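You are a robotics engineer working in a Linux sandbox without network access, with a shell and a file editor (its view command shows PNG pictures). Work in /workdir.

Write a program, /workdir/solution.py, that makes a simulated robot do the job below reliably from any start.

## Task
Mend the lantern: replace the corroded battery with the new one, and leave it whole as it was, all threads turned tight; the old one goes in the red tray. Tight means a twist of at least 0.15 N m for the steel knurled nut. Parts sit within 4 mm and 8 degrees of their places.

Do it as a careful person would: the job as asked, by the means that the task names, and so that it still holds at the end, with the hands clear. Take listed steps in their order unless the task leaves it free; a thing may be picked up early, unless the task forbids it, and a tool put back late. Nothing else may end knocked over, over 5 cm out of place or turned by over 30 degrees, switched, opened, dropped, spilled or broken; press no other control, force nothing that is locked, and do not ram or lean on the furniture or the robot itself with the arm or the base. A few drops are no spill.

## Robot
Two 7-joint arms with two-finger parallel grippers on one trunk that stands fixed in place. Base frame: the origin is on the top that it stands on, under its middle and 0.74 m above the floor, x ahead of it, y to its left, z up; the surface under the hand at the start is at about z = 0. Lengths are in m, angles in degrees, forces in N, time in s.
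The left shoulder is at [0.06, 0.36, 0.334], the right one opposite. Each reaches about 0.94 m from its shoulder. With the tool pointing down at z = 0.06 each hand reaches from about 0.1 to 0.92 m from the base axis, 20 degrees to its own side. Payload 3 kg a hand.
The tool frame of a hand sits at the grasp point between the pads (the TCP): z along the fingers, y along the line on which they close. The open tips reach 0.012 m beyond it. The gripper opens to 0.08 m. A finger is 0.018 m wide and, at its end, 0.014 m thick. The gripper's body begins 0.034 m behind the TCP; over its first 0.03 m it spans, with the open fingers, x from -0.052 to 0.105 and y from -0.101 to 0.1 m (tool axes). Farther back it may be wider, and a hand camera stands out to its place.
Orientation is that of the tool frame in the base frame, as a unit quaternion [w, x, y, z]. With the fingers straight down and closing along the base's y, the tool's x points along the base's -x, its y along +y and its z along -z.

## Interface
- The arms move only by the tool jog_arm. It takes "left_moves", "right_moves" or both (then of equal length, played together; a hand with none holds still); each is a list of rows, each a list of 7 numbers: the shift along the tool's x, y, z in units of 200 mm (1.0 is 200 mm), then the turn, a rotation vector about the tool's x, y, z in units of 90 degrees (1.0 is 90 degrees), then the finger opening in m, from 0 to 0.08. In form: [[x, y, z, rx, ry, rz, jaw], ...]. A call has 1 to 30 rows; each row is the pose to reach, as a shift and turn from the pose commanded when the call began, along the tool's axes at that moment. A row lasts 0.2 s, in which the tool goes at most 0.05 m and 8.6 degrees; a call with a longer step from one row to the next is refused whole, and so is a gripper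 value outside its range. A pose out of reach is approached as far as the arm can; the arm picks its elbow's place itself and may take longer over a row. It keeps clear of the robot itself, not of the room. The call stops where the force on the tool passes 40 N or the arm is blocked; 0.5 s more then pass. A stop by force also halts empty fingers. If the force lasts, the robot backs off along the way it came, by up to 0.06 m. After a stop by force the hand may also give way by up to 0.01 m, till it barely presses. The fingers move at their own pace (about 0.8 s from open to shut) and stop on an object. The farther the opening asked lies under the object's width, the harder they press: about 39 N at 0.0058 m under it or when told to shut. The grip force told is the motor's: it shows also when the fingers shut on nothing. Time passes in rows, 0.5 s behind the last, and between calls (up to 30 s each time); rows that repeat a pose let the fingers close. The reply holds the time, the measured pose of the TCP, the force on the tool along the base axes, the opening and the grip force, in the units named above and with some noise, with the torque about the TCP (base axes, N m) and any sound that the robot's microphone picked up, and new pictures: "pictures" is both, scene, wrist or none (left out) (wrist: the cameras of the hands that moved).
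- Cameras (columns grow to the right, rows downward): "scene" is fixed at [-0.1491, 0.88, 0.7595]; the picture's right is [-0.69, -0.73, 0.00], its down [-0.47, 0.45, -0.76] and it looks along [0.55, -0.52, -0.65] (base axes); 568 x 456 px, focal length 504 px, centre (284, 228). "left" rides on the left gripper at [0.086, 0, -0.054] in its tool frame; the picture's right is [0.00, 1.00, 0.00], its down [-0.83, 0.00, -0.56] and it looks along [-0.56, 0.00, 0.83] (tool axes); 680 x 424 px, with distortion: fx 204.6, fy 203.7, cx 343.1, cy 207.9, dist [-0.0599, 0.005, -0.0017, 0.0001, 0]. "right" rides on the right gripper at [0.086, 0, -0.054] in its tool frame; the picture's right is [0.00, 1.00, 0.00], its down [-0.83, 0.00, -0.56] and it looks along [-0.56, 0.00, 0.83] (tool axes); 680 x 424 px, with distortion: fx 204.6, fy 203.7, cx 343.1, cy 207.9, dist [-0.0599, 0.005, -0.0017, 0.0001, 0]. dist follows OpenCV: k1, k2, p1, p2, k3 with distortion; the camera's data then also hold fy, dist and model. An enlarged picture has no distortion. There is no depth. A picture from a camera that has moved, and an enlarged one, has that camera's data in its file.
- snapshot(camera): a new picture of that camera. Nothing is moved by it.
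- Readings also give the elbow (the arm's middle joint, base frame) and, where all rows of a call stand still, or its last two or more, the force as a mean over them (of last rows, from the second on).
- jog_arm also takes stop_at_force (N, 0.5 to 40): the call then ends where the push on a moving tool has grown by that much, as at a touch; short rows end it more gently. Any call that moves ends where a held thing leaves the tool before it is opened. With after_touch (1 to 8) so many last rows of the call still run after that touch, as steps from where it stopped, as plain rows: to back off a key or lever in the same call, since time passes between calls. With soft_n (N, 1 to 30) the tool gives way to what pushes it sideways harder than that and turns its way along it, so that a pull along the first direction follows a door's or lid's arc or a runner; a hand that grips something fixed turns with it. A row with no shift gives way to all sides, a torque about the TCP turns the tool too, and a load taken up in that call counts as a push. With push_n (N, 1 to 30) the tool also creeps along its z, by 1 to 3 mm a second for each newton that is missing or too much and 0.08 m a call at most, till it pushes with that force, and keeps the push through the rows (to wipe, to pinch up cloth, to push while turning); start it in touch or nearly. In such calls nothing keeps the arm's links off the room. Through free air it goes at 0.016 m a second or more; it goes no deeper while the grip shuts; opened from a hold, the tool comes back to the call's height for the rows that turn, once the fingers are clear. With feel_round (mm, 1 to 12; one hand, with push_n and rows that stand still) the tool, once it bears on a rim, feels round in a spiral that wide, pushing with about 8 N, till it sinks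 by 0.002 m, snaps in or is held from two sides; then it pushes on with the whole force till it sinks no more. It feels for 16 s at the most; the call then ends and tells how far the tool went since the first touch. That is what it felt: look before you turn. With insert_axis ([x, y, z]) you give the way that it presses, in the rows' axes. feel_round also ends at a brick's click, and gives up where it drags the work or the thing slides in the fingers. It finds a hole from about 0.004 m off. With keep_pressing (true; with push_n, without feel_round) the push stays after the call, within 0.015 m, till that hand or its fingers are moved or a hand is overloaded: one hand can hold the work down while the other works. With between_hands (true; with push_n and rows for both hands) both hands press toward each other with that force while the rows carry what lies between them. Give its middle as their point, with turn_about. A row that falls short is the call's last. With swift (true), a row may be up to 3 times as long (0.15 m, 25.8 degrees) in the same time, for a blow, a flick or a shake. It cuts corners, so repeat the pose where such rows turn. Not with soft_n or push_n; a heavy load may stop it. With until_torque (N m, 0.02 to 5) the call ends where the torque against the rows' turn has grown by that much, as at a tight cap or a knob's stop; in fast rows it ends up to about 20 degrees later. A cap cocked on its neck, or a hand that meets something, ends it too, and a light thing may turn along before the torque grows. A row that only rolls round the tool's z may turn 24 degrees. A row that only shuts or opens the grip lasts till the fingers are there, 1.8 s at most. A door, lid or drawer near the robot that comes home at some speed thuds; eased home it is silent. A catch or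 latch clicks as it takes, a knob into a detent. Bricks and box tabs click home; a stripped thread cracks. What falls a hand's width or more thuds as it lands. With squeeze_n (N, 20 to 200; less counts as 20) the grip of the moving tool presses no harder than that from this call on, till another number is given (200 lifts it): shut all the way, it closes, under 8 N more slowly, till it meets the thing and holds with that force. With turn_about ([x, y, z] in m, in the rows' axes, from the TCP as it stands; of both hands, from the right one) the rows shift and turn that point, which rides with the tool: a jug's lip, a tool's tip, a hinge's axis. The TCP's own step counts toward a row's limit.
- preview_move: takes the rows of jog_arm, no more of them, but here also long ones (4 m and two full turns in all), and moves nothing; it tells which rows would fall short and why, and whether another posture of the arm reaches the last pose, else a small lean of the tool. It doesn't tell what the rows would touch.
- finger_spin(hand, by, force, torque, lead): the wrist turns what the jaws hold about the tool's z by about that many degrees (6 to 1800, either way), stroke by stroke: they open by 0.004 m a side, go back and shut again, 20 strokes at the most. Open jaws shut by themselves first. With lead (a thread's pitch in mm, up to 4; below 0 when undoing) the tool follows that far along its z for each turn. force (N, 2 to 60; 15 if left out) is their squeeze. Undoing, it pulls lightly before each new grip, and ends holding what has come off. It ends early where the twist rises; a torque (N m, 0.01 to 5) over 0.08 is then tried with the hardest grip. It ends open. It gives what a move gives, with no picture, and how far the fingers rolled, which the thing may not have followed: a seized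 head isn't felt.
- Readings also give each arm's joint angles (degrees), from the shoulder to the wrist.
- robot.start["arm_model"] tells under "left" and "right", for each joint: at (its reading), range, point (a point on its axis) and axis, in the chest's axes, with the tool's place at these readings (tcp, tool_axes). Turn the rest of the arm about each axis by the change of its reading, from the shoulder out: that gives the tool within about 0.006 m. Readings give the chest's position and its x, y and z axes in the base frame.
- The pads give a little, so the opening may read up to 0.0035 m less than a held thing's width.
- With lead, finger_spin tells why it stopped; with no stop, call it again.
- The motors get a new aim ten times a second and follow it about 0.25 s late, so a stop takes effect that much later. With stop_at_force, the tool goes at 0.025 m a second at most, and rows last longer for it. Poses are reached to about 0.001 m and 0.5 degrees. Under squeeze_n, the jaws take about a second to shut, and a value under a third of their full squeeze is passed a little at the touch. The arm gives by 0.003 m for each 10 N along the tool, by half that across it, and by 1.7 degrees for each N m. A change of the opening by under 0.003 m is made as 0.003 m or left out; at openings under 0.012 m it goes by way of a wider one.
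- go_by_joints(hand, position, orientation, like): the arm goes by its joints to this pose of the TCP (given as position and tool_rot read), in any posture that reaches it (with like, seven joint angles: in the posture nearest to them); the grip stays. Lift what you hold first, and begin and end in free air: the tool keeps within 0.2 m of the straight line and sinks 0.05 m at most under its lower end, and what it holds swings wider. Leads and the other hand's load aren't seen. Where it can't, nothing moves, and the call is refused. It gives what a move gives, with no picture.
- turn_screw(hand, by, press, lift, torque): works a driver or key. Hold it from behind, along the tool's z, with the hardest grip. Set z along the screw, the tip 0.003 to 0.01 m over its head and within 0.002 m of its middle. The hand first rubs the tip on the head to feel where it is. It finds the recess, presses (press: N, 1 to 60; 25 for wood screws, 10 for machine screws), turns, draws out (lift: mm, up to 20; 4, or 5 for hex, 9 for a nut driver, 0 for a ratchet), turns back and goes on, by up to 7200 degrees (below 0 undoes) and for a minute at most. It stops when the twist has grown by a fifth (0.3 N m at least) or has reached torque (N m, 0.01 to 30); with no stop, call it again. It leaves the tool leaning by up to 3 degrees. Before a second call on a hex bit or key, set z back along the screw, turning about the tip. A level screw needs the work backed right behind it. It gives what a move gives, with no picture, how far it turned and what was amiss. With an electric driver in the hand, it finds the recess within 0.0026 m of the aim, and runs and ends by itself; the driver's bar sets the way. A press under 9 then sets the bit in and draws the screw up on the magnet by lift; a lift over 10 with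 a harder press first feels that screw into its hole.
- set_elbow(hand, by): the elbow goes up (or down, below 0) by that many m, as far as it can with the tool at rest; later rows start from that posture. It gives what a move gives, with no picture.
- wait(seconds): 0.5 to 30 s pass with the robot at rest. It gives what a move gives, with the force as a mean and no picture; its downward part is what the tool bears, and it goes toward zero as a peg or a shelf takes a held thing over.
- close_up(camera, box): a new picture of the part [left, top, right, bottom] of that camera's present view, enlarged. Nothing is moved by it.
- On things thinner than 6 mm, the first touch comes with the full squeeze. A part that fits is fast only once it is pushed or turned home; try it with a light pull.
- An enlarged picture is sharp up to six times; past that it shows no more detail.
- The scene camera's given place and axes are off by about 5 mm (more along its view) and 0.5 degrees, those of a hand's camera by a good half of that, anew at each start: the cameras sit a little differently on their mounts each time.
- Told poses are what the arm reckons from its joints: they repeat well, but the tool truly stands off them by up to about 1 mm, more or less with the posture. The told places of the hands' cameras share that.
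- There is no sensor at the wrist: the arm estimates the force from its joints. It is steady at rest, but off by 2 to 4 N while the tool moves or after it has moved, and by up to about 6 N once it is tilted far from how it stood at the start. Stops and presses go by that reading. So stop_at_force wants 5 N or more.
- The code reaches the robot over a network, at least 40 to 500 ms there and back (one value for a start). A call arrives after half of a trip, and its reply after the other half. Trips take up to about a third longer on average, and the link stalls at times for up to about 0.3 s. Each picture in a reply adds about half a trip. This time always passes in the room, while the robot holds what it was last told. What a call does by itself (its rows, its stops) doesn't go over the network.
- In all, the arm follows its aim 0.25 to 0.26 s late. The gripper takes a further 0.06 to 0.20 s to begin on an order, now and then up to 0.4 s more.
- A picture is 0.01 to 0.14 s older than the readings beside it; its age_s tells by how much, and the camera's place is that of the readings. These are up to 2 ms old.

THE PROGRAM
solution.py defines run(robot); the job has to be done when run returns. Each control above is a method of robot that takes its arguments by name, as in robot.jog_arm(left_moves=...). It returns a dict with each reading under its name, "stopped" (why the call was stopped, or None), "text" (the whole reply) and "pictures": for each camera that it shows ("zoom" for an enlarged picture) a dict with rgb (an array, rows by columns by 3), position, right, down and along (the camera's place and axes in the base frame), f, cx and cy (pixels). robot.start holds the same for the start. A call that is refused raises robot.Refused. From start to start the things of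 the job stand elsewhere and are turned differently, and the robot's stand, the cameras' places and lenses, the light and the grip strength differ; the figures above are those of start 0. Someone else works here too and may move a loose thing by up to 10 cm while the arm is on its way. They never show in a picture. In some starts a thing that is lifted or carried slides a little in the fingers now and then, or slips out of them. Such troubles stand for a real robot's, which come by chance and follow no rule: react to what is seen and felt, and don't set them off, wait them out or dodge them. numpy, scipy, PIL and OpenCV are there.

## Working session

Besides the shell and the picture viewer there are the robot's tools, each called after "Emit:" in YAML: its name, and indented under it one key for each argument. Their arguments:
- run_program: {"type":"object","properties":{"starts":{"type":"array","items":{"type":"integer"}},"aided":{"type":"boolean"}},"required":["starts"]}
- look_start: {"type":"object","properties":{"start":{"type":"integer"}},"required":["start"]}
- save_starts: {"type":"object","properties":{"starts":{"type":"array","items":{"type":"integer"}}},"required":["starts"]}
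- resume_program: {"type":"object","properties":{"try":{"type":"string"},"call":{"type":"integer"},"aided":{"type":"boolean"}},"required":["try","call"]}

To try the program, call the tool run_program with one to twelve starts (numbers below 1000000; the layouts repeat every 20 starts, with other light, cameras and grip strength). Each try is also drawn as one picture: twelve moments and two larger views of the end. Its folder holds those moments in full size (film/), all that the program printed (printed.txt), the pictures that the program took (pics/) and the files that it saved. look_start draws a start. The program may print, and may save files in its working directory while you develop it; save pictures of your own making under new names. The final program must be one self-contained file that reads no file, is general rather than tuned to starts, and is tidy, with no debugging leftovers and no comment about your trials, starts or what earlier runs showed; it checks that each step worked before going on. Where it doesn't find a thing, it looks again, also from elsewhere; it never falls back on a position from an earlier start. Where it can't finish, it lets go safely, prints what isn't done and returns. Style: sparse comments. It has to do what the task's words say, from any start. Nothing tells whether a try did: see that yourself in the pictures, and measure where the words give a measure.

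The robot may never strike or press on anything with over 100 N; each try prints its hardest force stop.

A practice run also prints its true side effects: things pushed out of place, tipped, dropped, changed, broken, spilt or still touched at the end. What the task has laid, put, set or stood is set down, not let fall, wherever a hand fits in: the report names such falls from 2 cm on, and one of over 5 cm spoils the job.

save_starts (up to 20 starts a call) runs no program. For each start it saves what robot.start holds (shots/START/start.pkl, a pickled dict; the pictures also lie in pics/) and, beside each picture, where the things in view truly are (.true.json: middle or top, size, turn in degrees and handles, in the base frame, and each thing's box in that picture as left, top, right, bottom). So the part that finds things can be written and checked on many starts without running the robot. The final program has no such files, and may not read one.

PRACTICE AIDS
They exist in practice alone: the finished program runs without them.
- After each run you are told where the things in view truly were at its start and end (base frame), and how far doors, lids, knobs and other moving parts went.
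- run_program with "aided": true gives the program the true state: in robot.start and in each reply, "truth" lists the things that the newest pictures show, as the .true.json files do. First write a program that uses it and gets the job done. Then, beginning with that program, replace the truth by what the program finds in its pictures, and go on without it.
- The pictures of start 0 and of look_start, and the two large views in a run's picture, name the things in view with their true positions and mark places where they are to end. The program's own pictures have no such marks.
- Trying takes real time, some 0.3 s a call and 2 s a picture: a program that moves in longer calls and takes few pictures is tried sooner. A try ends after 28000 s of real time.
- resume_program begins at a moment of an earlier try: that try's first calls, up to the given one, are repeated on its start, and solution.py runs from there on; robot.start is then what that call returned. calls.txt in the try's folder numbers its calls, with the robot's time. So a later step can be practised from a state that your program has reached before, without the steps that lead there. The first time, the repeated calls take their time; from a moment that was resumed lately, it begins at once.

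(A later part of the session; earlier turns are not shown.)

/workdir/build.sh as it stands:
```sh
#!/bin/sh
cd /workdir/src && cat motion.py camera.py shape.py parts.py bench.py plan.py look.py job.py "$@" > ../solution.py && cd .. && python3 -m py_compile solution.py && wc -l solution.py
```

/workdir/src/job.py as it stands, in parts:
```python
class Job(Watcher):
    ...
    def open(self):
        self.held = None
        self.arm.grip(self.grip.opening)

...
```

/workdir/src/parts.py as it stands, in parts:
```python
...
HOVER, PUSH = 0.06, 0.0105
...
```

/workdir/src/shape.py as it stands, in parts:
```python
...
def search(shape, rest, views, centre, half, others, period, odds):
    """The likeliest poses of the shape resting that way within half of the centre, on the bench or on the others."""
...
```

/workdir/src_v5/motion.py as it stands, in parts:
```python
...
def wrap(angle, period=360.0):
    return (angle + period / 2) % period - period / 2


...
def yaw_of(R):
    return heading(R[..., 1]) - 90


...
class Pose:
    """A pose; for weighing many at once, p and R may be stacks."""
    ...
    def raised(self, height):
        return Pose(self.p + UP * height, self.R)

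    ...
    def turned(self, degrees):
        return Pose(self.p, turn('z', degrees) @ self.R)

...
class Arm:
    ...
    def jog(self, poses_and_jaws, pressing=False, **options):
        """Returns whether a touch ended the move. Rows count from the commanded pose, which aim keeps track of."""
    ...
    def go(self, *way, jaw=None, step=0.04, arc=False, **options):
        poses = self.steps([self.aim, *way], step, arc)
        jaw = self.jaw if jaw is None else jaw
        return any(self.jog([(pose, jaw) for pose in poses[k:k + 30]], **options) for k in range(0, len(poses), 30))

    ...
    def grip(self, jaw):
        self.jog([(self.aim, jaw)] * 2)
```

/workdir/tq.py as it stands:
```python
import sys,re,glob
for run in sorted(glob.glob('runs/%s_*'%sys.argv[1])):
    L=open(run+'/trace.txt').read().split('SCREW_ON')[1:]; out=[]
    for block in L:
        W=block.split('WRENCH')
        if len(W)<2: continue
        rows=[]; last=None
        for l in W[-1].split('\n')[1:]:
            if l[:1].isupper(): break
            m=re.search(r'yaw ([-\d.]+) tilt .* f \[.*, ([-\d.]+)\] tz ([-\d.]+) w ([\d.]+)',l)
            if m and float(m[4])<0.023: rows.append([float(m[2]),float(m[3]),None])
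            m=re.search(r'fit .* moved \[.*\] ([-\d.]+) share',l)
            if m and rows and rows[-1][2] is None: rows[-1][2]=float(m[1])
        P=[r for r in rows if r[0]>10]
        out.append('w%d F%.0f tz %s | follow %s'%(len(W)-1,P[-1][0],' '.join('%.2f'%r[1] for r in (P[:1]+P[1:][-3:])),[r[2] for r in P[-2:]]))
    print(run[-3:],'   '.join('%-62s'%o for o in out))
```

```bash
cd /workdir && cat src/x1.py src/x2.py src/x3.py src/x5.py | cut -c1-200; grep -n "SCREW_ON" -A14 runs/031_start161/trace.txt | cut -c1-170; grep -n "mount" runs/031_start161/trace.txt | cut -c1-200
```

```text
np.set_printoptions(precision=4, suppress=True, linewidth=200)
def run(robot):
    robot.start.setdefault('arm_model', {'left': {'point': [[0.06, 0.36, 0]]}})
    L = Arm(robot, 'left')
    yaw0 = -73.0; P = L.tool.p.copy()
    def at(a, dz=0.0): return Pose(P + UP * dz, down(yaw0 + a))
    def tell(tag):
        r = L.reply; T = robot.snapshot(camera='left')['truth']
        n = sorted([t for t in T if 'nut' in t['name']], key=lambda t: np.hypot(*(np.array(t['centre']) - P)[:2]))
        h = [t for t in T if t['name'] == 'lantern hood']
        print(tag, 't%.0f' % r['time'], 'z %.4f yaw %.0f' % (L.tool.p[2], wrap(yaw_of(L.tool.R) - yaw0)), 'fz', r['left_ft_force'][2], 'tz', r['left_ft_torque'][2], 'nut', n and (n[0]['centre'][2], n[
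    def stroke(sign, push=0.0):
        sw = np.linspace(-1, 1, 5); rows = [(at(-sign * 40), 0.0)]
        if push: rows += [(at(-sign * 40, -push), 0.0)] * 2
        rows += [(at(sign * 40 * k, -push), 0.0) for k in sw[1:]]
        if push: rows += [(at(sign * 40, -push), 0.0), (at(sign * 40), 0.0), (at(sign * 40), 0.0)]
        P[2] += sign * 0.00022
        rows += [(at(-sign * 40 * k), 0.029) for k in sw]
        return rows
    tell('start')
    L.jog([(at(-40, -0.0075), 0.0)] * 3); tell('pushed'); L.aim = at(-40, -0.0075)
    for a in (-20, 0, 20, 40):
        L.jog([(at(a, -0.0075), 0.0)]); L.aim = at(a, -0.0075); tell('turn')
    L.jog([(at(40), 0.0)] * 2); L.jog([(at(-40 * k), 0.029) for k in np.linspace(-1, 1, 5)]); tell('back')
    L.jog(stroke(1, 0.0075)); tell('s2')
    for k in range(9):
        L.jog(stroke(1) + stroke(1) + stroke(1)); P[2] = min(P[2], 0.1525)
        if k % 4 == 0: tell('u%d' % k)
    L.go(at(0)); L.grip(0.0); L.go(at(0, 0.02), step=0.002, stop_at_force=6); tell('lift')
    L.go(at(0, -0.004), step=0.002, stop_at_force=6); tell('down')
    L.go(at(-40), step=0.02); tell('half'); L.grip(0.029); L.go(at(40))
    for k in range(8):
        L.jog(stroke(-1) + stroke(-1) + stroke(-1), until_torque=0.15)
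        if k % 3 == 0 or L.reply['stopped'] or k == 7: tell('d%d' % k)
        if L.reply['stopped']: L.grip(0.029); L.go(at(40))
    P[2] = 0.1465
    for k in range(6):
        L.jog(stroke(-1, 0.0075), until_torque=0.2); tell('p%d' % k)
        if L.reply['stopped']:
            L.go(L.tool.raised(0.005)); L.grip(0.029); tell('  rel'); L.go(at(40)); tell('  back')


def run(robot):
    np.set_printoptions(precision=2, suppress=True, linewidth=200)
    arm = Arm.__new__(Arm); arm.robot, arm.hand, arm.jaw, arm.shoulder = robot, 'left', 0.0, np.array([0.06, 0.36, 0.334])
    arm.read(robot.start); arm.aim = arm.tool
    def F(): return np.array([*arm.reply['left_ft_force'], *arm.reply['left_ft_torque']])
    def rel():
        T = robot.snapshot(camera='scene')['truth']
        y = [t['yaw'] for t in T if t['name'] == 'orange lantern'][0]
        return y, [wrap(t['yaw'] - y) for t in T if t['name'] == 'steel knurled nut' and t['centre'][2] > 0.1]
    base = arm.aim
    def cycles(tag, a, n=6):
        out = []
        for k in range(n):
            for s in (-1, 1):
                arm.go(a.turned(s * 3), step=0.008, pressing=True); out.append([F()[5], F()[2], wrap(yaw_of(arm.tool.R) - yaw_of(a.R)) - s * 3])
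        out = np.array(out).reshape(n, 2, 3)
        print(tag, 'fz %.0f' % out[..., 1].mean(), 'half loop', (out[:, 0, 0] - out[:, 1, 0]) / 2, 'mean %.3f' % np.mean((out[:, 0, 0] - out[:, 1, 0]) / 2), 'lag', out[..., 2].mean(0), rel())
    print(rel())
    for push in (0.008, 0.012):
        arm.go(base.raised(-push), step=0.004, pressing=True)
        arm.go(arm.aim.turned(-12), step=0.008, pressing=True)
        series = [F()[5]]
        for s in (0.5, 1, 2):
            arm.read(robot.wait(seconds=s)); series.append(F()[5])
        print('push', push, 'fz', F()[2], 'relax', series, rel())
        base = Pose(base.p, arm.aim.R)
    for push in (0.0, 0.004, 0.008, 0.012):
        arm.go(base.raised(-push), step=0.004, pressing=True)
        cycles(push, arm.aim)
    arm.go(base, step=0.004, pressing=True)
    arm.grip(0.029)
    cycles('air', base)


def run(robot):
    Arm(robot, 'right').go(Pose([0.36, -0.42, 0.42], down(0)), arc=True)
    job = Job(robot); arm = job.arm
    S = arm.shoulder * [1, 1, 0]
    for x, y, z, yaw, pitch in ((0.28, 0.22, 0.33, 30, 25), (0.3, -0.06, 0.33, -15, 25), (0.41, 0.04, 0.36, -175, 0), (0.5, 0.0, 0.36, 0, 0), (0.3, -0.25, 0.3, -90, 10), (0.26, 0.33, 0.3, 90, 10)):
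        job.look_from(Pose(S + [x, y, z], down(yaw, pitch)))
    # hand limits: lower tilted till touch on a free place
    arm.jaw = 0.03
    for yaw, pitch in ((-50, 30), (-50, 45), (130, -45), (130, -60), (130, -75)):
        R = down(yaw, pitch)
        low = -(hand_points(0.03) @ R[2]).min()
        t = Pose([0.17, 0.22, low], R)
        arm.go(arm.aim.at_least(0.2), t.at_least(0.2), t.raised(0.03), arc=True)
        try:
            hit = arm.go(t.raised(-0.025), step=0.002, stop_at_force=5)
        except Trouble as e: hit = str(e)[:80]
        print(yaw, pitch, 'model %.4f' % low, 'touch', hit, arm.tool.p.round(4))
        arm.go(arm.aim.raised(0.03))
    arm.go(arm.aim.at_least(0.3), Pose([0.3, 0.1, 0.3], down(-60)), arc=True)
    for yaw in (-140, -50, 40):
        out = []
        for x, y in ((0.2, 0.03), (0.17, 0.03), (0.14, 0.03), (0.11, 0.03), (0.08, 0.03)):
            goal = Pose([x, y, 0.015], down(yaw))
            rep = robot.preview_move(left_moves=[arm.row(p, 0.04) for p in (Pose([0.3, 0.1, 0.3], down(yaw)), goal.at_least(0.2), goal.at_least(0.12), goal.at_least(0.08), goal.at_least(0.05), goal)])
            out.append(rep['text'].replace('\n', ' ')[:110])
        print(yaw, *out, sep='\n  ', file=open('prev.txt', 'a'))


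def run(robot):
    job = Job(robot); job.clear_right_arm(); arm = job.arm
    arm.go(arm.aim.at_least(0.33), Pose([0.38, 0.4, 0.25], down(-45)), arc=True)
    rng = np.random.default_rng(1); out = []
    while len(out) < 1200:
        p = np.array([rng.uniform(0.05, 0.52), rng.uniform(0.0, 0.85), rng.uniform(0.015, 0.1)])
        pitch = rng.uniform(-60, 45) * (rng.random() < 0.85)
        tool = Pose(p, down(rng.uniform(0, 360), pitch))
        if not (arm.reaches(tool.p, tool.R, 0.004).all() and arm.reaches(tool.backed(0.06).p, tool.R, 0.004).all()): continue
        if np.linalg.norm((p - arm.shoulder)[:2]) < 0.15: continue
        way = [arm.aim, tool.backed(0.06).at_least(0.25), tool.backed(0.06), tool]
        poses = []
        for a, b, n in zip(way, way[1:], (22, 6, 2)):
            poses += [arm.from_polar(*(arm.polar(a) * (1 - t) + arm.polar(b) * t)) for t in np.arange(1, n + 1) / n]
        try: text = robot.preview_move(left_moves=[arm.row(q, 0.05) for q in poses])['text']
        except robot.Refused as e: text = 'REFUSED ' + str(e)
        out.append((tool.p, tool.R, pitch, [l for l in text.split('\n') if not l.startswith(('time', 'left_', 'right_', 'chest'))]))
    import pickle; pickle.dump(out, open('prev.pkl', 'wb')); print(out[0][3])
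474:SCREW_ON nut t787
475-  #318 t789 jog6  [0.3619, 0.4617, 0.153] yaw -39.4 tilt 0.3 f [-1.7, 0.8, -1.5] tz -0.03 w 0.0287 q [-41 -20  27]  
476-  #319 t798 jog30  [0.3623, 0.4615, 0.1519] yaw -39.5 tilt 0.1 f [-0.8, 1.0, -2.2] tz -0.18 w 0.029 q [-41 -20  28]  
477-  #320 close_up [120, 10, 676, 357]
478-    fit LIDDED fit_lantern [ 0.355  0.504 -0.   ] yaw -79.9 tilt 0.0 moved [0.1 0.2 0. ] 0.0 share 0.66 
479-  #321 t800 jog1  [0.3622, 0.4615, 0.1518] yaw -39.9 tilt 0.1 f [-1.1, 1.1, -2.1] tz -0.19 w 0.029 q [-41 -20  28]  
480-  #322 t809 jog30  [0.3624, 0.4624, 0.1515] yaw -39.7 tilt 0.2 f [2.1, 0.7, -0.3] tz -0.2 w 0.0288 q [-41 -20  27]  
481-  #323 close_up [118, 11, 674, 358]
482-    fit LIDDED fit_lantern [ 0.3551  0.5046 -0.    ] yaw -79.9 tilt 0.0 moved [0.1 0.5 0. ] -0.0 share 0.65 
483-  #324 t811 jog1  [0.3624, 0.4624, 0.1515] yaw -39.9 tilt 0.3 f [1.9, 0.5, -0.7] tz -0.19 w 0.0288 q [-41 -20  27]  
484-  #325 t819 jog30  [0.3621, 0.4625, 0.1517] yaw -39.8 tilt 0.2 f [1.0, 0.2, 0.2] tz -0.17 w 0.0286 q [-41 -20  28]  
485-  #326 close_up [119, 11, 675, 357]
486-    fit LIDDED fit_lantern [ 0.3546  0.5047 -0.    ] yaw -80.2 tilt 0.0 moved [-0.5  0.2  0. ] -0.3 share 0.67 
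487-  #327 t821 jog1  [0.3621, 0.4624, 0.1513] yaw -40.5 tilt 0.2 f [0.0, 1.3, 0.4] tz -0.13 w 0.0286 q [-41 -20  28]  
488-  #328 t830 jog30  [0.3623, 0.4623, 0.15] yaw -39.8 tilt 0.3 f [0.9, 0.9, -1.7] tz -0.07 w 0.029 q [-41 -20  27]  
--
601:SCREW_ON nut t972
602-  #403 t973 jog5  [0.3614, 0.5466, 0.1528] yaw -48.9 tilt 0.4 f [2.1, 0.8, -0.8] tz -0.11 w 0.029 q [-45 -12  15]  
603-  #404 t982 jog30  [0.361, 0.5473, 0.1525] yaw -49.0 tilt 0.2 f [-0.7, 0.8, -1.2] tz -0.19 w 0.0287 q [-44 -12  14]  
604-  #405 close_up [56, 115, 523, 407]
605-    fit LIDDED fit_lantern [ 0.3615  0.5038 -0.    ] yaw -89.5 tilt 0.0 moved [-0.5 -0.3  0. ] -0.4 share 0.75 
606-  #406 t984 jog1  [0.3612, 0.5469, 0.1524] yaw -49.4 tilt 0.3 f [-0.7, 0.3, -0.8] tz -0.19 w 0.0287 q [-44 -12  14]  
607-  #407 t993 jog30  [0.3611, 0.5466, 0.1515] yaw -49.3 tilt 0.0 f [1.5, 1.8, 0.5] tz -0.06 w 0.0286 q [-43 -12  13]  
608-  #408 close_up [53, 115, 524, 409]
609-    fit LIDDED fit_lantern [ 0.3617  0.504  -0.    ] yaw -89.8 tilt 0.0 moved [0.2 0.2 0. ] -0.3 share 0.74 
610-  #409 t995 jog1  [0.3622, 0.5469, 0.1517] yaw -50.1 tilt 0.1 f [2.1, 2.6, -0.5] tz -0.07 w 0.0286 q [-43 -12  13]  
611-  #410 t1003 jog30  [0.3615, 0.5472, 0.1507] yaw -49.6 tilt 0.1 f [-0.1, 0.5, -0.5] tz -0.1 w 0.0287 q [-45 -12  15]  
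612-  #411 close_up [51, 115, 524, 410]
613-    fit LIDDED fit_lantern [ 0.3615  0.5037 -0.    ] yaw -90.2 tilt 0.0 moved [-0.2 -0.3  0. ] -0.4 share 0.70 
614-  #412 t1005 jog1  [0.3616, 0.547, 0.1507] yaw -50.1 tilt 0.1 f [0.5, 0.0, -0.5] tz -0.11 w 0.0287 q [-45 -12  15]  
615-  #413 t1014 jog30  [0.3613, 0.5462, 0.1508] yaw -50.1 tilt 0.1 f [0.5, 1.9, 0.2] tz -0.31 w 0.029 q [-45 -12  14]  
14:    fit OTHER survey [0.2536 0.4027 0.    ] yaw -83.4 tilt 0.0 moved [-3.2  1.4  0. ] -0.2 share 0.78 mount [ 0.3 -3.4  1.   1.   2.7  6.9]
47:    fit OTHER calibrate [0.3529 0.5035 0.    ] yaw -83.1 tilt 0.0 moved [0.1 0.2 0. ] 0.2 share 0.85 mount [ 0.2 -3.8  1.4  0.1  2.5  3.9]
```

```bash
cd /workdir && cat > src/x7.py <<'EOF'


def run(robot):
    np.set_printoptions(precision=4, suppress=True, linewidth=200)
    robot.start.setdefault('arm_model', {'left': {'point': [[0.06, 0.36, 0]]}})
    last = {}
    read = Arm.read
    def keep(self, reply): last.update(reply); return read(self, reply)
    Arm.read = keep
    arm = Arm(robot, 'left'); arm.jaw = 0.029; base = arm.tool
    def tell(tag, truth=False):
        extra = ''
        if truth:
            T = robot.snapshot(camera='left')['truth']
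            extra = [(t['name'][-6:], t['centre'], t['yaw']) for t in T if t['name'] in ('steel knurled nut', 'orange lantern') and t['centre'][2] > 0.03]
        print(tag, 'z %.4f yaw %.1f' % (arm.tool.p[2], wrap(yaw_of(arm.tool.R))), last['left_ft_force'], last['left_ft_torque'][2], arm.width, extra)
    tell('start', True)
    arm.grip(0.0); tell('shut')
    arm.go(arm.aim.raised(-PUSH), step=0.0015, pressing=True); tell('pushed')
    for k in range(6):
        arm.go(arm.aim.turned(-10), pressing=True); tell('turn')
    for k in range(3):
        arm.go(arm.aim.raised(-0.0015), pressing=True); tell('more')
    arm.go(base.turned(-60).raised(-0.004), step=0.004, pressing=True); arm.grip(0.025); tell('open', True)
    for angle in (0, -40, -80):
        arm.go(base.turned(angle))
        for z in np.arange(0.147, 0.1395, -0.001):
            arm.go(Pose([*base.p[:2], z], base.turned(angle).R), pressing=True)
            print('%.0f>%.1f:%.0f' % (z * 1000, arm.tool.p[2] * 1000, arm.load), end=' ')
        print(arm.width)
        arm.go(base.turned(angle), pressing=True)
EOF
./build.sh x7.py
```

```text
1628 solution.py
```

Emit:
resume_program:
  try: "031_start161"
  call: 319
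  aided: true

```text
start 161: the program ran to its end; ended at 853 s after 45 calls; force stops 0; side effects: none; picture: runs/032_start161/film.png
truly, at the start (base frame, m): orange lantern middle [0.231, 0.4, 0.074], turned -83.0 degrees; new battery middle [0.337, 0.326, 0.053], turned -90.0 degrees; lantern hood middle [0.254, 0.403, 0.101], turned -83.0 degrees; lantern handle middle [0.254, 0.403, 0.147], turned -83.0 degrees; steel knurled nut middle [0.249, 0.446, 0.138], turned -83.0 degrees; steel knurled nut middle [0.259, 0.36, 0.138], turned -83.0 degrees; scrap tray top [0.236, 0.641, 0.004], turned -67.0 degrees; leaflet middle [0.582, -0.12, 0.133], turned -90.0 degrees; leaflet middle [0.607, 0.409, 0.133], turned -94.0 degrees; long valve cover middle [0.398, 0.03, 0.007], turned -90.0 degrees; red bolt carton middle [0.408, 0.284, 0.01], turned -98.0 degrees; red tray middle [0.236, 0.641, 0.015], turned -67.0 degrees; refilled battery middle [0.298, -0.12, 0.058], turned -90.0 degrees; rubber valve cap middle [0.283, 0.048, 0.006], turned -90.0 degrees; rubber valve cap middle [0.283, 0.002, 0.006], turned -90.0 degrees; rubber valve cap middle [0.283, 0.094, 0.006], turned -90.0 degrees
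truly, at the end (base frame, m): orange lantern middle [0.334, 0.5, 0.074], turned -80.0 degrees; lantern hood middle [0.356, 0.504, 0.102], turned -80.0 degrees; lantern handle middle [0.357, 0.504, 0.147], turned -81.0 degrees; steel knurled nut middle [0.45, 0.666, 0.007], turned 130.0 degrees; steel knurled nut middle [0.363, 0.462, 0.143], turned 28.0 degrees; corroded battery middle [0.238, 0.639, 0.057], turned -75.0 degrees; scrap tray top [0.236, 0.641, 0.004], turned -67.0 degrees; red bolt carton middle [0.408, 0.284, 0.01], turned -98.0 degrees; leaflet middle [0.607, 0.409, 0.133], turned -94.0 degrees; red tray middle [0.236, 0.641, 0.015], turned -67.0 degrees; plate pack middle [0.371, -0.416, 0.06], turned -90.0 degrees; plate pack middle [0.371, -0.478, 0.06], turned -90.0 degrees; plate pack middle [0.265, -0.416, 0.06], turned -90.0 degrees; blue gauge carton middle [0.368, 0.82, 0.01], turned -86.0 degrees; flat brown box inner wall middle [0.183, 0.77, 0.002], turned to 0.0 degrees (shut 90.0, open 0.0); plate pack middle [0.265, -0.478, 0.06], turned -90.0 degrees
truly, parts that move: flat brown box inner wall turns from 90 (shut) to 0 (open) degrees: 0 at the start, 0 to 0 on the way, 0 at the end; flat brown box right front ear turns from 90 (shut) to 0 (open) degrees: -0 at the start, -0 to -0 on the way, -0 at the end; flat brown box wall top turns from 90 (shut) to 0 (open) degrees: -0 at the start, -0 to -0 on the way, -0 at the end; flat brown box front wall turns from 90 (shut) to 0 (open) degrees: -0 at the start, -0 to -0 on the way, -0 at the end; flat brown box right side turns from 90 (shut) to 0 (open) degrees: -0 at the start, -0 to -0 on the way, -0 at the end; flat brown box right back ear turns from 90 (shut) to 0 (open) degrees: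 0 at the start, 0 to 0 on the way, 0 at the end; flat brown box left front ear turns from 90 (shut) to 0 (open) degrees: -0 at the start, -0 to -0 on the way, -0 at the end
start z 0.1520 yaw -39.5 [-0.8, 1.0, -2.2] -0.18 0.029 [('antern', [0.333, 0.5, 0.074], -80.0), ('ed nut', [0.363, 0.461, 0.143], 85.0)]
shut z 0.1518 yaw -39.9 [-0.6, 1.3, -1.5] -0.2 0.021 
pushed z 0.1504 yaw -40.0 [-6.9, -5.6, 26.6] -0.17 0.021 
turn z 0.1503 yaw -49.8 [-2.2, -4.7, 24.0] -0.11 0.0209 
turn z 0.1503 yaw -59.6 [-2.1, -4.9, 23.7] -0.08 0.0209 
turn z 0.1502 yaw -69.6 [-2.1, -4.4, 23.6] -0.13 0.0209 
turn z 0.1501 yaw -79.6 [-3.3, -4.4, 24.5] -0.06 0.0209 
turn z 0.1501 yaw -89.5 [-1.3, -5.3, 24.2] -0.13 0.0209 
turn z 0.1501 yaw -99.7 [-5.3, -0.7, 22.2] -0.07 0.0209 
more z 0.1502 yaw -99.8 [-6.3, -4.7, 27.1] -0.04 0.0209 
more z 0.1501 yaw -99.7 [-4.8, -3.5, 29.5] -0.04 0.0209 
more z 0.1501 yaw -99.8 [-6.3, -4.0, 35.3] -0.07 0.0209 
open z 0.1502 yaw -99.8 [-0.1, 0.8, -0.8] -0.09 0.025 [('antern', [0.334, 0.5, 0.074], -80.0), ('ed nut', [0.364, 0.462, 0.143], 27.0)]
147>147.6:-1 146>146.4:-1 145>145.5:0 144>144.5:1 143>143.3:1 142>143.2:4 141>143.1:7 140>143.1:9 0.0247
147>147.2:-1 146>146.2:-0 145>145.3:1 144>144.2:-1 143>143.4:-1 142>143.3:1 141>143.3:4 140>143.2:7 0.0246
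147>147.0:-0 146>146.1:-1 145>145.1:-1 144>144.2:-0 143>143.2:0 142>143.2:2 141>143.2:4 140>143.3:6 0.025
```

```bash
cd /workdir && cat > tq3.py <<'EOF'
import sys,re,glob
import numpy as np
curve=[]; nets=[]
for run in sorted(sum([glob.glob('runs/%s_*'%a) for a in sys.argv[1:]],[])):
    per=[]
    for block in open(run+'/trace.txt').read().split('SCREW_ON')[1:]:
        steps=[]
        for W in block.split('WRENCH')[1:]:
            rows=[]
            for l in W.split('\n')[1:]:
                if l[:1].isupper(): break
                m=re.search(r'jog(\d+) .* yaw ([-\d.]+) tilt .* f \[.*, ([-\d.]+)\] tz ([-\d.]+) w ([\d.]+)',l)
                if m: rows.append([float(x) for x in m.groups()]+[None])
                m=re.search(r'fit .* moved \[.*\] ([-\d.]+) share',l)
                if m and rows and rows[-1][-1] is None: rows[-1][-1]=float(m[1])
            steps+=[r for r in rows if r[2]>10 and r[0]==2 and r[-1] is not None]
        if len(steps)<3: continue
        S=np.array(steps); turned=np.cumsum(10+S[:,5]); left=turned[-1]-turned
        free=left>45
        if free.sum()<2: continue
        base=S[free,3].mean()
        curve+=list(zip(left,S[:,3]-base)); per.append((S[-1,3]-base,S[-1,2]))
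    nets+=per
    print(run[-3:],' '.join('%.2f(F%.0f)'%p for p in per),end=' | ')
C=np.array(curve); print()
for a,b in ((-1,.1),(.1,5),(5,10),(10,20),(20,30),(30,40),(40,50),(50,70),(70,200)):
    k=(C[:,0]>=a)&(C[:,0]<b); print(a,b,k.sum(),'%.3f sd %.3f'%(C[k,1].mean(),C[k,1].std()))
EOF
python3 tq3.py 028 029 030 031
```

```text
140  | 141 0.08(F22) 0.22(F18) | 142 0.09(F22) 0.27(F23) | 143 0.20(F19) 0.16(F22) | 144 0.21(F20) 0.20(F20) | 145 0.35(F22) 0.29(F21) | 146 0.26(F23) 0.30(F22) | 147  | 148 0.29(F23) 0.39(F25) | 149 0.19(F24) 0.36(F20) | 150 0.20(F19) 0.25(F21) | 151 0.09(F24) 0.14(F20) | 152  | 153  | 154  | 155  | 158 0.16(F26) | 159 0.22(F18) 0.24(F21) | Traceback (most recent call last):
  File "/workdir/tq3.py", line 6, in <module>
    for block in open(run+'/trace.txt').read().split('SCREW_ON')[1:]:
                 ~~~~^^^^^^^^^^^^^^^^^^
FileNotFoundError: [Errno 2] No such file or directory: 'runs/030_start160/trace.txt'
```

```bash
cd /workdir && python3 tq3.py 028 029 031
```

```text
140  | 141 0.08(F22) 0.22(F18) | 142 0.09(F22) 0.27(F23) | 143 0.20(F19) 0.16(F22) | 144 0.21(F20) 0.20(F20) | 145 0.35(F22) 0.29(F21) | 146 0.26(F23) 0.30(F22) | 147  | 148 0.29(F23) 0.39(F25) | 149 0.19(F24) 0.36(F20) | 150 0.20(F19) 0.25(F21) | 151 0.09(F24) 0.14(F20) | 152  | 153  | 154  | 155  | 158 0.16(F26) | 159 0.22(F18) 0.24(F21) | 161 0.29(F24) 0.07(F20) | 162 0.20(F24) 0.25(F19) | 163 0.09(F19) 0.33(F21) | 164 0.11(F23) 0.27(F21) | 165 0.18(F21) 0.36(F22) | 166 0.41(F22) 0.32(F23) | 167 0.32(F24) 0.27(F23) | 168 0.15(F27) 0.30(F27) | 169 0.30(F23) | 170 0.27(F19) 0.33(F21) | 171 0.20(F24) 0.33(F23) | 172 0.21(F24) 0.38(F22) | 
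-1 0.1 46 0.241 sd 0.088
0.1 5 45 0.202 sd 0.113
5 10 14 0.182 sd 0.098
10 20 55 0.132 sd 0.118
20 30 50 0.130 sd 0.127
30 40 50 0.118 sd 0.097
40 50 48 0.075 sd 0.080
50 70 89 0.030 sd 0.084
70 200 152 -0.026 sd 0.074
```

```bash
cd /workdir && cat > src/x7.py <<'EOF'


def run(robot):
    np.set_printoptions(precision=4, suppress=True, linewidth=200)
    robot.start.setdefault('arm_model', {'left': {'point': [[0.06, 0.36, 0]]}})
    last = {}
    read = Arm.read
    def keep(self, reply): last.update(reply); return read(self, reply)
    Arm.read = keep
    arm = Arm(robot, 'left'); arm.jaw = 0.0; base = arm.tool
    old = []
    def tell(tag):
        T = robot.snapshot(camera='left')['truth']
        nut = min([t for t in T if 'nut' in t['name']], key=lambda t: np.hypot(*(np.array(t['centre']) - arm.tool.p)[:2]))
        body = [t for t in T if t['name'] in ('orange lantern', 'lantern hood')][0]
        now = np.array([yaw_of(arm.tool.R), nut['yaw'], body['yaw']])
        print(tag, 'z %.4f' % arm.tool.p[2], 'F', arm.load, 'tz', last['left_ft_torque'][2], 'hand,nut,body', wrap(now - (old[-1] if old else now)).round(), 'rel', wrap(now[1] - now[2]))
        old.append(now)
    tell('start')
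    arm.go(arm.aim.raised(-PUSH), step=0.0015, pressing=True); tell('pushed')
    for k in range(6):
        arm.go(arm.aim.turned(-10), pressing=True); tell('turn')
    for j in range(2):
        arm.go(arm.aim.raised(-0.002), pressing=True); tell('more')
        for k in range(3):
            arm.go(arm.aim.turned(-10), pressing=True); tell('turn')
EOF
./build.sh x7.py
```

```text
1623 solution.py
```

Emit:
resume_program:
  try: "031_start161"
  call: 453
  aided: true

```text
start 161: the program ran to its end; ended at 1129 s after 31 calls; force stops 0; side effects: ln nut0 is still touched; picture: runs/033_start161/film.png
truly, at the start (base frame, m): orange lantern middle [0.231, 0.4, 0.074], turned -83.0 degrees; new battery middle [0.337, 0.326, 0.053], turned -90.0 degrees; lantern hood middle [0.254, 0.403, 0.101], turned -83.0 degrees; lantern handle middle [0.254, 0.403, 0.147], turned -83.0 degrees; steel knurled nut middle [0.249, 0.446, 0.138], turned -83.0 degrees; steel knurled nut middle [0.259, 0.36, 0.138], turned -83.0 degrees; scrap tray top [0.236, 0.641, 0.004], turned -67.0 degrees; leaflet middle [0.582, -0.12, 0.133], turned -90.0 degrees; leaflet middle [0.607, 0.409, 0.133], turned -94.0 degrees; long valve cover middle [0.398, 0.03, 0.007], turned -90.0 degrees; red bolt carton middle [0.408, 0.284, 0.01], turned -98.0 degrees; red tray middle [0.236, 0.641, 0.015], turned -67.0 degrees; refilled battery middle [0.298, -0.12, 0.058], turned -90.0 degrees; rubber valve cap middle [0.283, 0.048, 0.006], turned -90.0 degrees; rubber valve cap middle [0.283, 0.002, 0.006], turned -90.0 degrees; rubber valve cap middle [0.283, 0.094, 0.006], turned -90.0 degrees
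truly, at the end (base frame, m): orange lantern middle [0.32, 0.548, 0.073], turned -152.0 degrees; lantern hood middle [0.33, 0.528, 0.101], turned -152.0 degrees; lantern handle middle [0.331, 0.528, 0.147], turned -152.0 degrees; steel knurled nut middle [0.368, 0.548, 0.138], turned 24.0 degrees; steel knurled nut middle [0.293, 0.507, 0.138], turned -129.0 degrees; corroded battery middle [0.238, 0.64, 0.057], turned -75.0 degrees; scrap tray top [0.236, 0.641, 0.004], turned -66.0 degrees; red tray middle [0.236, 0.641, 0.015], turned -66.0 degrees; leaflet middle [0.607, 0.409, 0.133], turned -94.0 degrees; red bolt carton middle [0.408, 0.284, 0.01], turned -98.0 degrees; blue gauge carton middle [0.368, 0.82, 0.01], turned -86.0 degrees; flat brown box right front ear middle [0.288, 0.821, 0.002], turned to -0.0 degrees (shut 90.0, open 0.0); flat brown box inner wall middle [0.183, 0.77, 0.002], turned to 0.0 degrees (shut 90.0, open 0.0); flat brown box wall top middle [0.183, 0.796, 0.002], turned to -0.0 degrees (shut 90.0, open 0.0); flat brown box front wall middle [0.183, 0.823, 0.002], turned to -0.0 degrees (shut 90.0, open 0.0); plate pack middle [0.371, -0.416, 0.06], turned -90.0 degrees
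truly, parts that move: flat brown box inner wall turns from 90 (shut) to 0 (open) degrees: 0 at the start, 0 to 0 on the way, 0 at the end; flat brown box right front ear turns from 90 (shut) to 0 (open) degrees: -0 at the start, -0 to -0 on the way, -0 at the end; flat brown box wall top turns from 90 (shut) to 0 (open) degrees: -0 at the start, -0 to -0 on the way, -0 at the end; flat brown box right side turns from 90 (shut) to 0 (open) degrees: -0 at the start, -0 to -0 on the way, -0 at the end; flat brown box front wall turns from 90 (shut) to 0 (open) degrees: -0 at the start, -0 to -0 on the way, -0 at the end
start z 0.1474 F -1.3 tz -0.11 hand,nut,body [0. 0. 0.] rel -172.0
pushed z 0.1456 F 23.1 tz -0.05 hand,nut,body [ 0. -1. -1.] rel -172.0
turn z 0.1453 F 22.7 tz 0.1 hand,nut,body [-10.  -3.  -3.] rel -172.0
turn z 0.1453 F 22.5 tz 0.01 hand,nut,body [-10.  -1.   0.] rel -173.0
turn z 0.1453 F 21.5 tz 0.15 hand,nut,body [-10.  -5.  -2.] rel -176.0
turn z 0.1452 F 20.8 tz 0.17 hand,nut,body [-10.  -8.  -5.] rel -179.0
turn z 0.1452 F 17.7 tz 0.26 hand,nut,body [-10. -10.  -9.] rel -180.0
turn z 0.1452 F 19.2 tz 0.18 hand,nut,body [-10. -10. -10.] rel -180.0
more z 0.1451 F 22.1 tz -0.01 hand,nut,body [-0.  0.  0.] rel -180.0
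turn z 0.1449 F 21.3 tz 0.1 hand,nut,body [-10. -10.  -9.] rel 179.0
turn z 0.1449 F 22.4 tz 0.38 hand,nut,body [-10.  -9.  -8.] rel 178.0
turn z 0.1450 F 23.4 tz 0.27 hand,nut,body [-10. -10.  -9.] rel 177.0
more z 0.1450 F 28.8 tz 0.1 hand,nut,body [-0.  0.  0.] rel 177.0
turn z 0.1450 F 25.9 tz 0.02 hand,nut,body [-10.  -1.   0.] rel 176.0
turn z 0.1450 F 25.7 tz -0.1 hand,nut,body [-10.   0.   0.] rel 176.0
turn z 0.1449 F 28.8 tz 0.13 hand,nut,body [-10.  -1.  -1.] rel 176.0
```

```bash
cd /workdir && sed -n '452,455p' runs/031_start161/calls.txt | cut -c1-400; grep -l "grip_force" -r runs/*/printed.txt runs/*/trace.txt | head; python3 tq.py 028 2>&1 | cut -c1-140;  python3 tq.py 029 2>&1 | cut -c1-140; ls runs/031_start161/pics | head -5; cat runs/031_start161/pics/$(ls runs/031_start161/pics | grep json | tail -1) | head -c 600
```

```text
452 1098.0 s jog_arm
453 1099.7 s jog_arm
454 1102.0 s jog_arm
455 1102.4 s close_up
runs/002_start0/printed.txt
runs/026_start134/printed.txt
140 
141 w2 F22 tz 0.07 0.28 0.34 0.13 | follow [-1.9, -7.8]              w2 F18 tz -0.34 0.18 0.02 0.23 | follow [-2.0, -9.0]          
142 w2 F22 tz 0.22 0.22 | follow [-0.5, -5.1]                        w2 F23 tz 0.17 0.51 0.54 0.47 | follow [-2.9, -9.3]           
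143 w2 F19 tz -0.06 0.21 0.19 0.25 | follow [-0.9, -6.7]             w2 F22 tz 0.06 0.44 0.42 0.26 | follow [-4.9, -9.6]           
144 w2 F20 tz 0.08 0.18 0.23 0.28 | follow [-4.4, -5.3]              w2 F20 tz 0.14 0.16 0.36 0.30 | follow [-4.8, -8.8]           
145 w2 F22 tz -0.22 0.17 0.25 0.37 | follow [-3.5, -6.4]             w2 F21 tz 0.16 0.19 0.28 | follow [-4.0, -5.2]                
146 w2 F23 tz 0.09 0.34 0.37 0.28 | follow [-2.1, -6.2]              w2 F22 tz -0.02 0.31 0.38 0.40 | follow [-0.1, -5.6]          
147 
148 w2 F23 tz -0.20 -0.03 0.06 0.17 | follow [-2.3, -7.0]            w2 F25 tz -0.03 0.03 0.26 0.26 | follow [-2.7, -6.6]          
149 w2 F24 tz 0.16 0.14 0.23 0.28 | follow [-2.5, -5.0]              w1 F20 tz -0.02 0.17 0.30 0.40 | follow [0.2, -7.1]           
150 w2 F19 tz 0.19 0.25 0.37 0.31 | follow [0.0, -7.6]               w2 F21 tz 0.09 0.18 0.27 0.34 | follow [-3.3, -8.8]           
151 w2 F24 tz -0.08 0.18 0.18 | follow [-2.2, -6.6]                  w1 F20 tz 0.27 0.32 0.30 0.23 | follow [-0.7, -9.0]           
152 
153 
154 
155 
158 w3 F26 tz 0.12 0.28 | follow [1.1, -5.2]                         w1 F23 tz 0.06 0.41 0.29 0.31 | follow [-0.7, -5.4]           
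159 w1 F18 tz 0.09 0.31 0.32 0.32 | follow [-1.3, -6.8]              w2 F21 tz 0.10 0.14 0.29 0.40 | follow [-2.3, -5.4]           
000_left.json
000_left.png
000_right.json
000_right.png
000_scene.json
{"position": [0.2361, 0.4023, 0.304], "right": [-0.117, 0.9932, -0.0017], "down": [0.9902, 0.1167, 0.0766], "along": [0.0764, 0.0072, -0.9971], "f": 622.5, "cx": 346.7, "cy": 269.3, "age_s": 0.116}
```

```bash
cd /workdir && grep -h "grip_force" runs/002_start0/printed.txt runs/026_start134/printed.txt | cut -c1-200 | sort | uniq -c | head; cat > src/x7.py <<'EOF'


def run(robot):
    reply = robot.jog_arm(left_moves=[[0] * 7] * 3)
    print('grip', reply['left_grip_force'])
EOF
./build.sh x7.py
```

```text
      2 left_grip_force: 0.0
      1 left_grip_force: 0.1
      1 right_grip_force: 0.0
      2 right_grip_force: 0.1
1602 solution.py
```

Emit:
run_program:
  starts: [161,169,158,168]

```text
start 161: the program ran to its end; ended at 2 s after 1 calls; force stops 0; side effects: none; picture: runs/034_start161/film.png
truly, at the start (base frame, m): orange lantern middle [0.231, 0.4, 0.074], turned -83.0 degrees; new battery middle [0.337, 0.326, 0.053], turned -90.0 degrees; lantern hood middle [0.254, 0.403, 0.101], turned -83.0 degrees; lantern handle middle [0.254, 0.403, 0.147], turned -83.0 degrees; steel knurled nut middle [0.249, 0.446, 0.138], turned -83.0 degrees; steel knurled nut middle [0.259, 0.36, 0.138], turned -83.0 degrees; scrap tray top [0.236, 0.641, 0.004], turned -67.0 degrees; leaflet middle [0.582, -0.12, 0.133], turned -90.0 degrees; leaflet middle [0.607, 0.409, 0.133], turned -94.0 degrees; long valve cover middle [0.398, 0.03, 0.007], turned -90.0 degrees; red bolt carton middle [0.408, 0.284, 0.01], turned -98.0 degrees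; red tray middle [0.236, 0.641, 0.015], turned -67.0 degrees; refilled battery middle [0.298, -0.12, 0.058], turned -90.0 degrees; rubber valve cap middle [0.283, 0.048, 0.006], turned -90.0 degrees; rubber valve cap middle [0.283, 0.002, 0.006], turned -90.0 degrees; rubber valve cap middle [0.283, 0.094, 0.006], turned -90.0 degrees
truly, at the end (base frame, m): orange lantern middle [0.231, 0.4, 0.074], turned -83.0 degrees; new battery middle [0.337, 0.326, 0.053], turned -90.0 degrees; lantern hood middle [0.254, 0.403, 0.101], turned -83.0 degrees; lantern handle middle [0.254, 0.403, 0.147], turned -83.0 degrees; steel knurled nut middle [0.249, 0.446, 0.138], turned -83.0 degrees; steel knurled nut middle [0.259, 0.36, 0.138], turned -83.0 degrees; scrap tray top [0.236, 0.641, 0.004], turned -67.0 degrees; leaflet middle [0.582, -0.12, 0.133], turned -90.0 degrees; leaflet middle [0.607, 0.409, 0.133], turned -94.0 degrees; long valve cover middle [0.398, 0.03, 0.007], turned -90.0 degrees; red bolt carton middle [0.408, 0.284, 0.01], turned -98.0 degrees; red tray middle [0.236, 0.641, 0.015], turned -67.0 degrees; refilled battery middle [0.298, -0.12, 0.058], turned -90.0 degrees; rubber valve cap middle [0.283, 0.048, 0.006], turned -90.0 degrees; rubber valve cap middle [0.283, 0.002, 0.006], turned -90.0 degrees; rubber valve cap middle [0.283, 0.094, 0.006], turned -90.0 degrees
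grip 28.7

start 169: the program ran to its end; ended at 2 s after 1 calls; force stops 0; side effects: none; picture: runs/034_start169/film.png
truly, at the start (base frame, m): orange lantern middle [0.265, 0.378, 0.074], turned -107.0 degrees; new battery middle [0.175, 0.246, 0.053], turned -67.0 degrees; lantern hood middle [0.287, 0.371, 0.101], turned -107.0 degrees; lantern handle middle [0.287, 0.371, 0.147], turned -107.0 degrees; steel knurled nut middle [0.3, 0.412, 0.138], turned -107.0 degrees; steel knurled nut middle [0.275, 0.33, 0.138], turned -107.0 degrees; scrap tray top [0.207, 0.583, 0.004], turned -84.0 degrees; leaflet middle [0.606, 0.427, 0.133], turned -93.0 degrees; red bolt carton middle [0.408, 0.284, 0.01], turned -98.0 degrees; leaflet middle [0.582, -0.12, 0.133], turned -90.0 degrees; long valve cover middle [0.398, 0.03, 0.007], turned -90.0 degrees; red tray middle [0.207, 0.583, 0.015], turned -84.0 degrees; rubber valve cap middle [0.283, 0.094, 0.006], turned -90.0 degrees; rubber valve cap middle [0.283, 0.048, 0.006], turned -90.0 degrees; rubber valve cap middle [0.283, 0.002, 0.006], turned -90.0 degrees
truly, at the end (base frame, m): orange lantern middle [0.265, 0.378, 0.074], turned -107.0 degrees; new battery middle [0.175, 0.246, 0.053], turned -67.0 degrees; lantern hood middle [0.287, 0.371, 0.101], turned -107.0 degrees; lantern handle middle [0.287, 0.371, 0.147], turned -107.0 degrees; steel knurled nut middle [0.3, 0.412, 0.138], turned -107.0 degrees; steel knurled nut middle [0.275, 0.33, 0.138], turned -107.0 degrees; scrap tray top [0.207, 0.583, 0.004], turned -84.0 degrees; leaflet middle [0.606, 0.427, 0.133], turned -93.0 degrees; red bolt carton middle [0.408, 0.284, 0.01], turned -98.0 degrees; leaflet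 middle [0.582, -0.12, 0.133], turned -90.0 degrees; long valve cover middle [0.398, 0.03, 0.007], turned -90.0 degrees; red tray middle [0.207, 0.583, 0.015], turned -84.0 degrees; rubber valve cap middle [0.283, 0.094, 0.006], turned -90.0 degrees; rubber valve cap middle [0.283, 0.048, 0.006], turned -90.0 degrees; rubber valve cap middle [0.283, 0.002, 0.006], turned -90.0 degrees
grip 34.7

start 158: the program ran to its end; ended at 2 s after 1 calls; force stops 0; side effects: none; picture: runs/034_start158/film.png
truly, at the start (base frame, m): orange lantern middle [0.246, 0.354, 0.074], turned -71.0 degrees; new battery middle [0.276, 0.231, 0.053], turned -122.0 degrees; lantern hood middle [0.268, 0.362, 0.101], turned -71.0 degrees; lantern handle middle [0.268, 0.362, 0.147], turned -71.0 degrees; steel knurled nut middle [0.254, 0.402, 0.138], turned -71.0 degrees; steel knurled nut middle [0.282, 0.321, 0.138], turned -71.0 degrees; scrap tray top [0.302, 0.508, 0.004], turned -89.0 degrees; leaflet middle [0.582, -0.12, 0.133], turned -90.0 degrees; long valve cover middle [0.398, 0.03, 0.007], turned -90.0 degrees; leaflet middle [0.604, 0.448, 0.133], turned -92.0 degrees; red tray middle [0.302, 0.508, 0.015], turned -89.0 degrees; refilled battery middle [0.298, -0.12, 0.058], turned -90.0 degrees; rubber valve cap middle [0.283, 0.048, 0.006], turned -90.0 degrees; rubber valve cap middle [0.283, 0.002, 0.006], turned -90.0 degrees; rubber valve cap middle [0.283, 0.094, 0.006], turned -90.0 degrees
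truly, at the end (base frame, m): orange lantern middle [0.246, 0.354, 0.074], turned -71.0 degrees; new battery middle [0.276, 0.231, 0.053], turned -122.0 degrees; lantern hood middle [0.268, 0.362, 0.101], turned -71.0 degrees; lantern handle middle [0.268, 0.362, 0.147], turned -71.0 degrees; steel knurled nut middle [0.254, 0.402, 0.138], turned -71.0 degrees; steel knurled nut middle [0.282, 0.321, 0.138], turned -71.0 degrees; scrap tray top [0.302, 0.508, 0.004], turned -89.0 degrees; leaflet middle [0.582, -0.12, 0.133], turned -90.0 degrees; long valve cover middle [0.398, 0.03, 0.007], turned -90.0 degrees; leaflet middle [0.604, 0.448, 0.133], turned -92.0 degrees; red tray middle [0.302, 0.508, 0.015], turned -89.0 degrees; refilled battery middle [0.298, -0.12, 0.058], turned -90.0 degrees; rubber valve cap middle [0.283, 0.048, 0.006], turned -90.0 degrees; rubber valve cap middle [0.283, 0.002, 0.006], turned -90.0 degrees; rubber valve cap middle [0.283, 0.094, 0.006], turned -90.0 degrees
grip 29.6

start 168: the program ran to its end; ended at 2 s after 1 calls; force stops 0; side effects: none; picture: runs/034_start168/film.png
truly, at the start (base frame, m): orange lantern middle [0.296, 0.421, 0.074], turned -79.0 degrees; new battery middle [0.202, 0.277, 0.053], turned -124.0 degrees; lantern hood middle [0.319, 0.426, 0.101], turned -79.0 degrees; lantern handle middle [0.319, 0.426, 0.147], turned -79.0 degrees; steel knurled nut middle [0.311, 0.468, 0.138], turned -79.0 degrees; steel knurled nut middle [0.327, 0.383, 0.138], turned -79.0 degrees; scrap tray top [0.207, 0.607, 0.004], turned -90.0 degrees; leaflet middle [0.608, 0.339, 0.133], turned -84.0 degrees; leaflet middle [0.582, -0.12, 0.133], turned -90.0 degrees; long valve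 cover middle [0.398, 0.03, 0.007], turned -90.0 degrees; red bolt carton middle [0.408, 0.284, 0.01], turned -98.0 degrees; red tray middle [0.207, 0.607, 0.015], turned -90.0 degrees; rubber valve cap middle [0.283, 0.094, 0.006], turned -90.0 degrees; rubber valve cap middle [0.283, 0.048, 0.006], turned -90.0 degrees
truly, at the end (base frame, m): orange lantern middle [0.296, 0.421, 0.074], turned -79.0 degrees; new battery middle [0.202, 0.277, 0.053], turned -124.0 degrees; lantern hood middle [0.319, 0.426, 0.101], turned -79.0 degrees; lantern handle middle [0.319, 0.426, 0.147], turned -79.0 degrees; steel knurled nut middle [0.311, 0.468, 0.138], turned -79.0 degrees; steel knurled nut middle [0.327, 0.383, 0.138], turned -79.0 degrees; scrap tray top [0.207, 0.607, 0.004], turned -90.0 degrees; leaflet middle [0.608, 0.339, 0.133], turned -84.0 degrees; leaflet middle [0.582, -0.12, 0.133], turned -90.0 degrees; long valve cover middle [0.398, 0.03, 0.007], turned -90.0 degrees; red bolt carton middle [0.408, 0.284, 0.01], turned -98.0 degrees; red tray middle [0.207, 0.607, 0.015], turned -90.0 degrees; rubber valve cap middle [0.283, 0.094, 0.006], turned -90.0 degrees; rubber valve cap middle [0.283, 0.048, 0.006], turned -90.0 degrees
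grip 34.4
```

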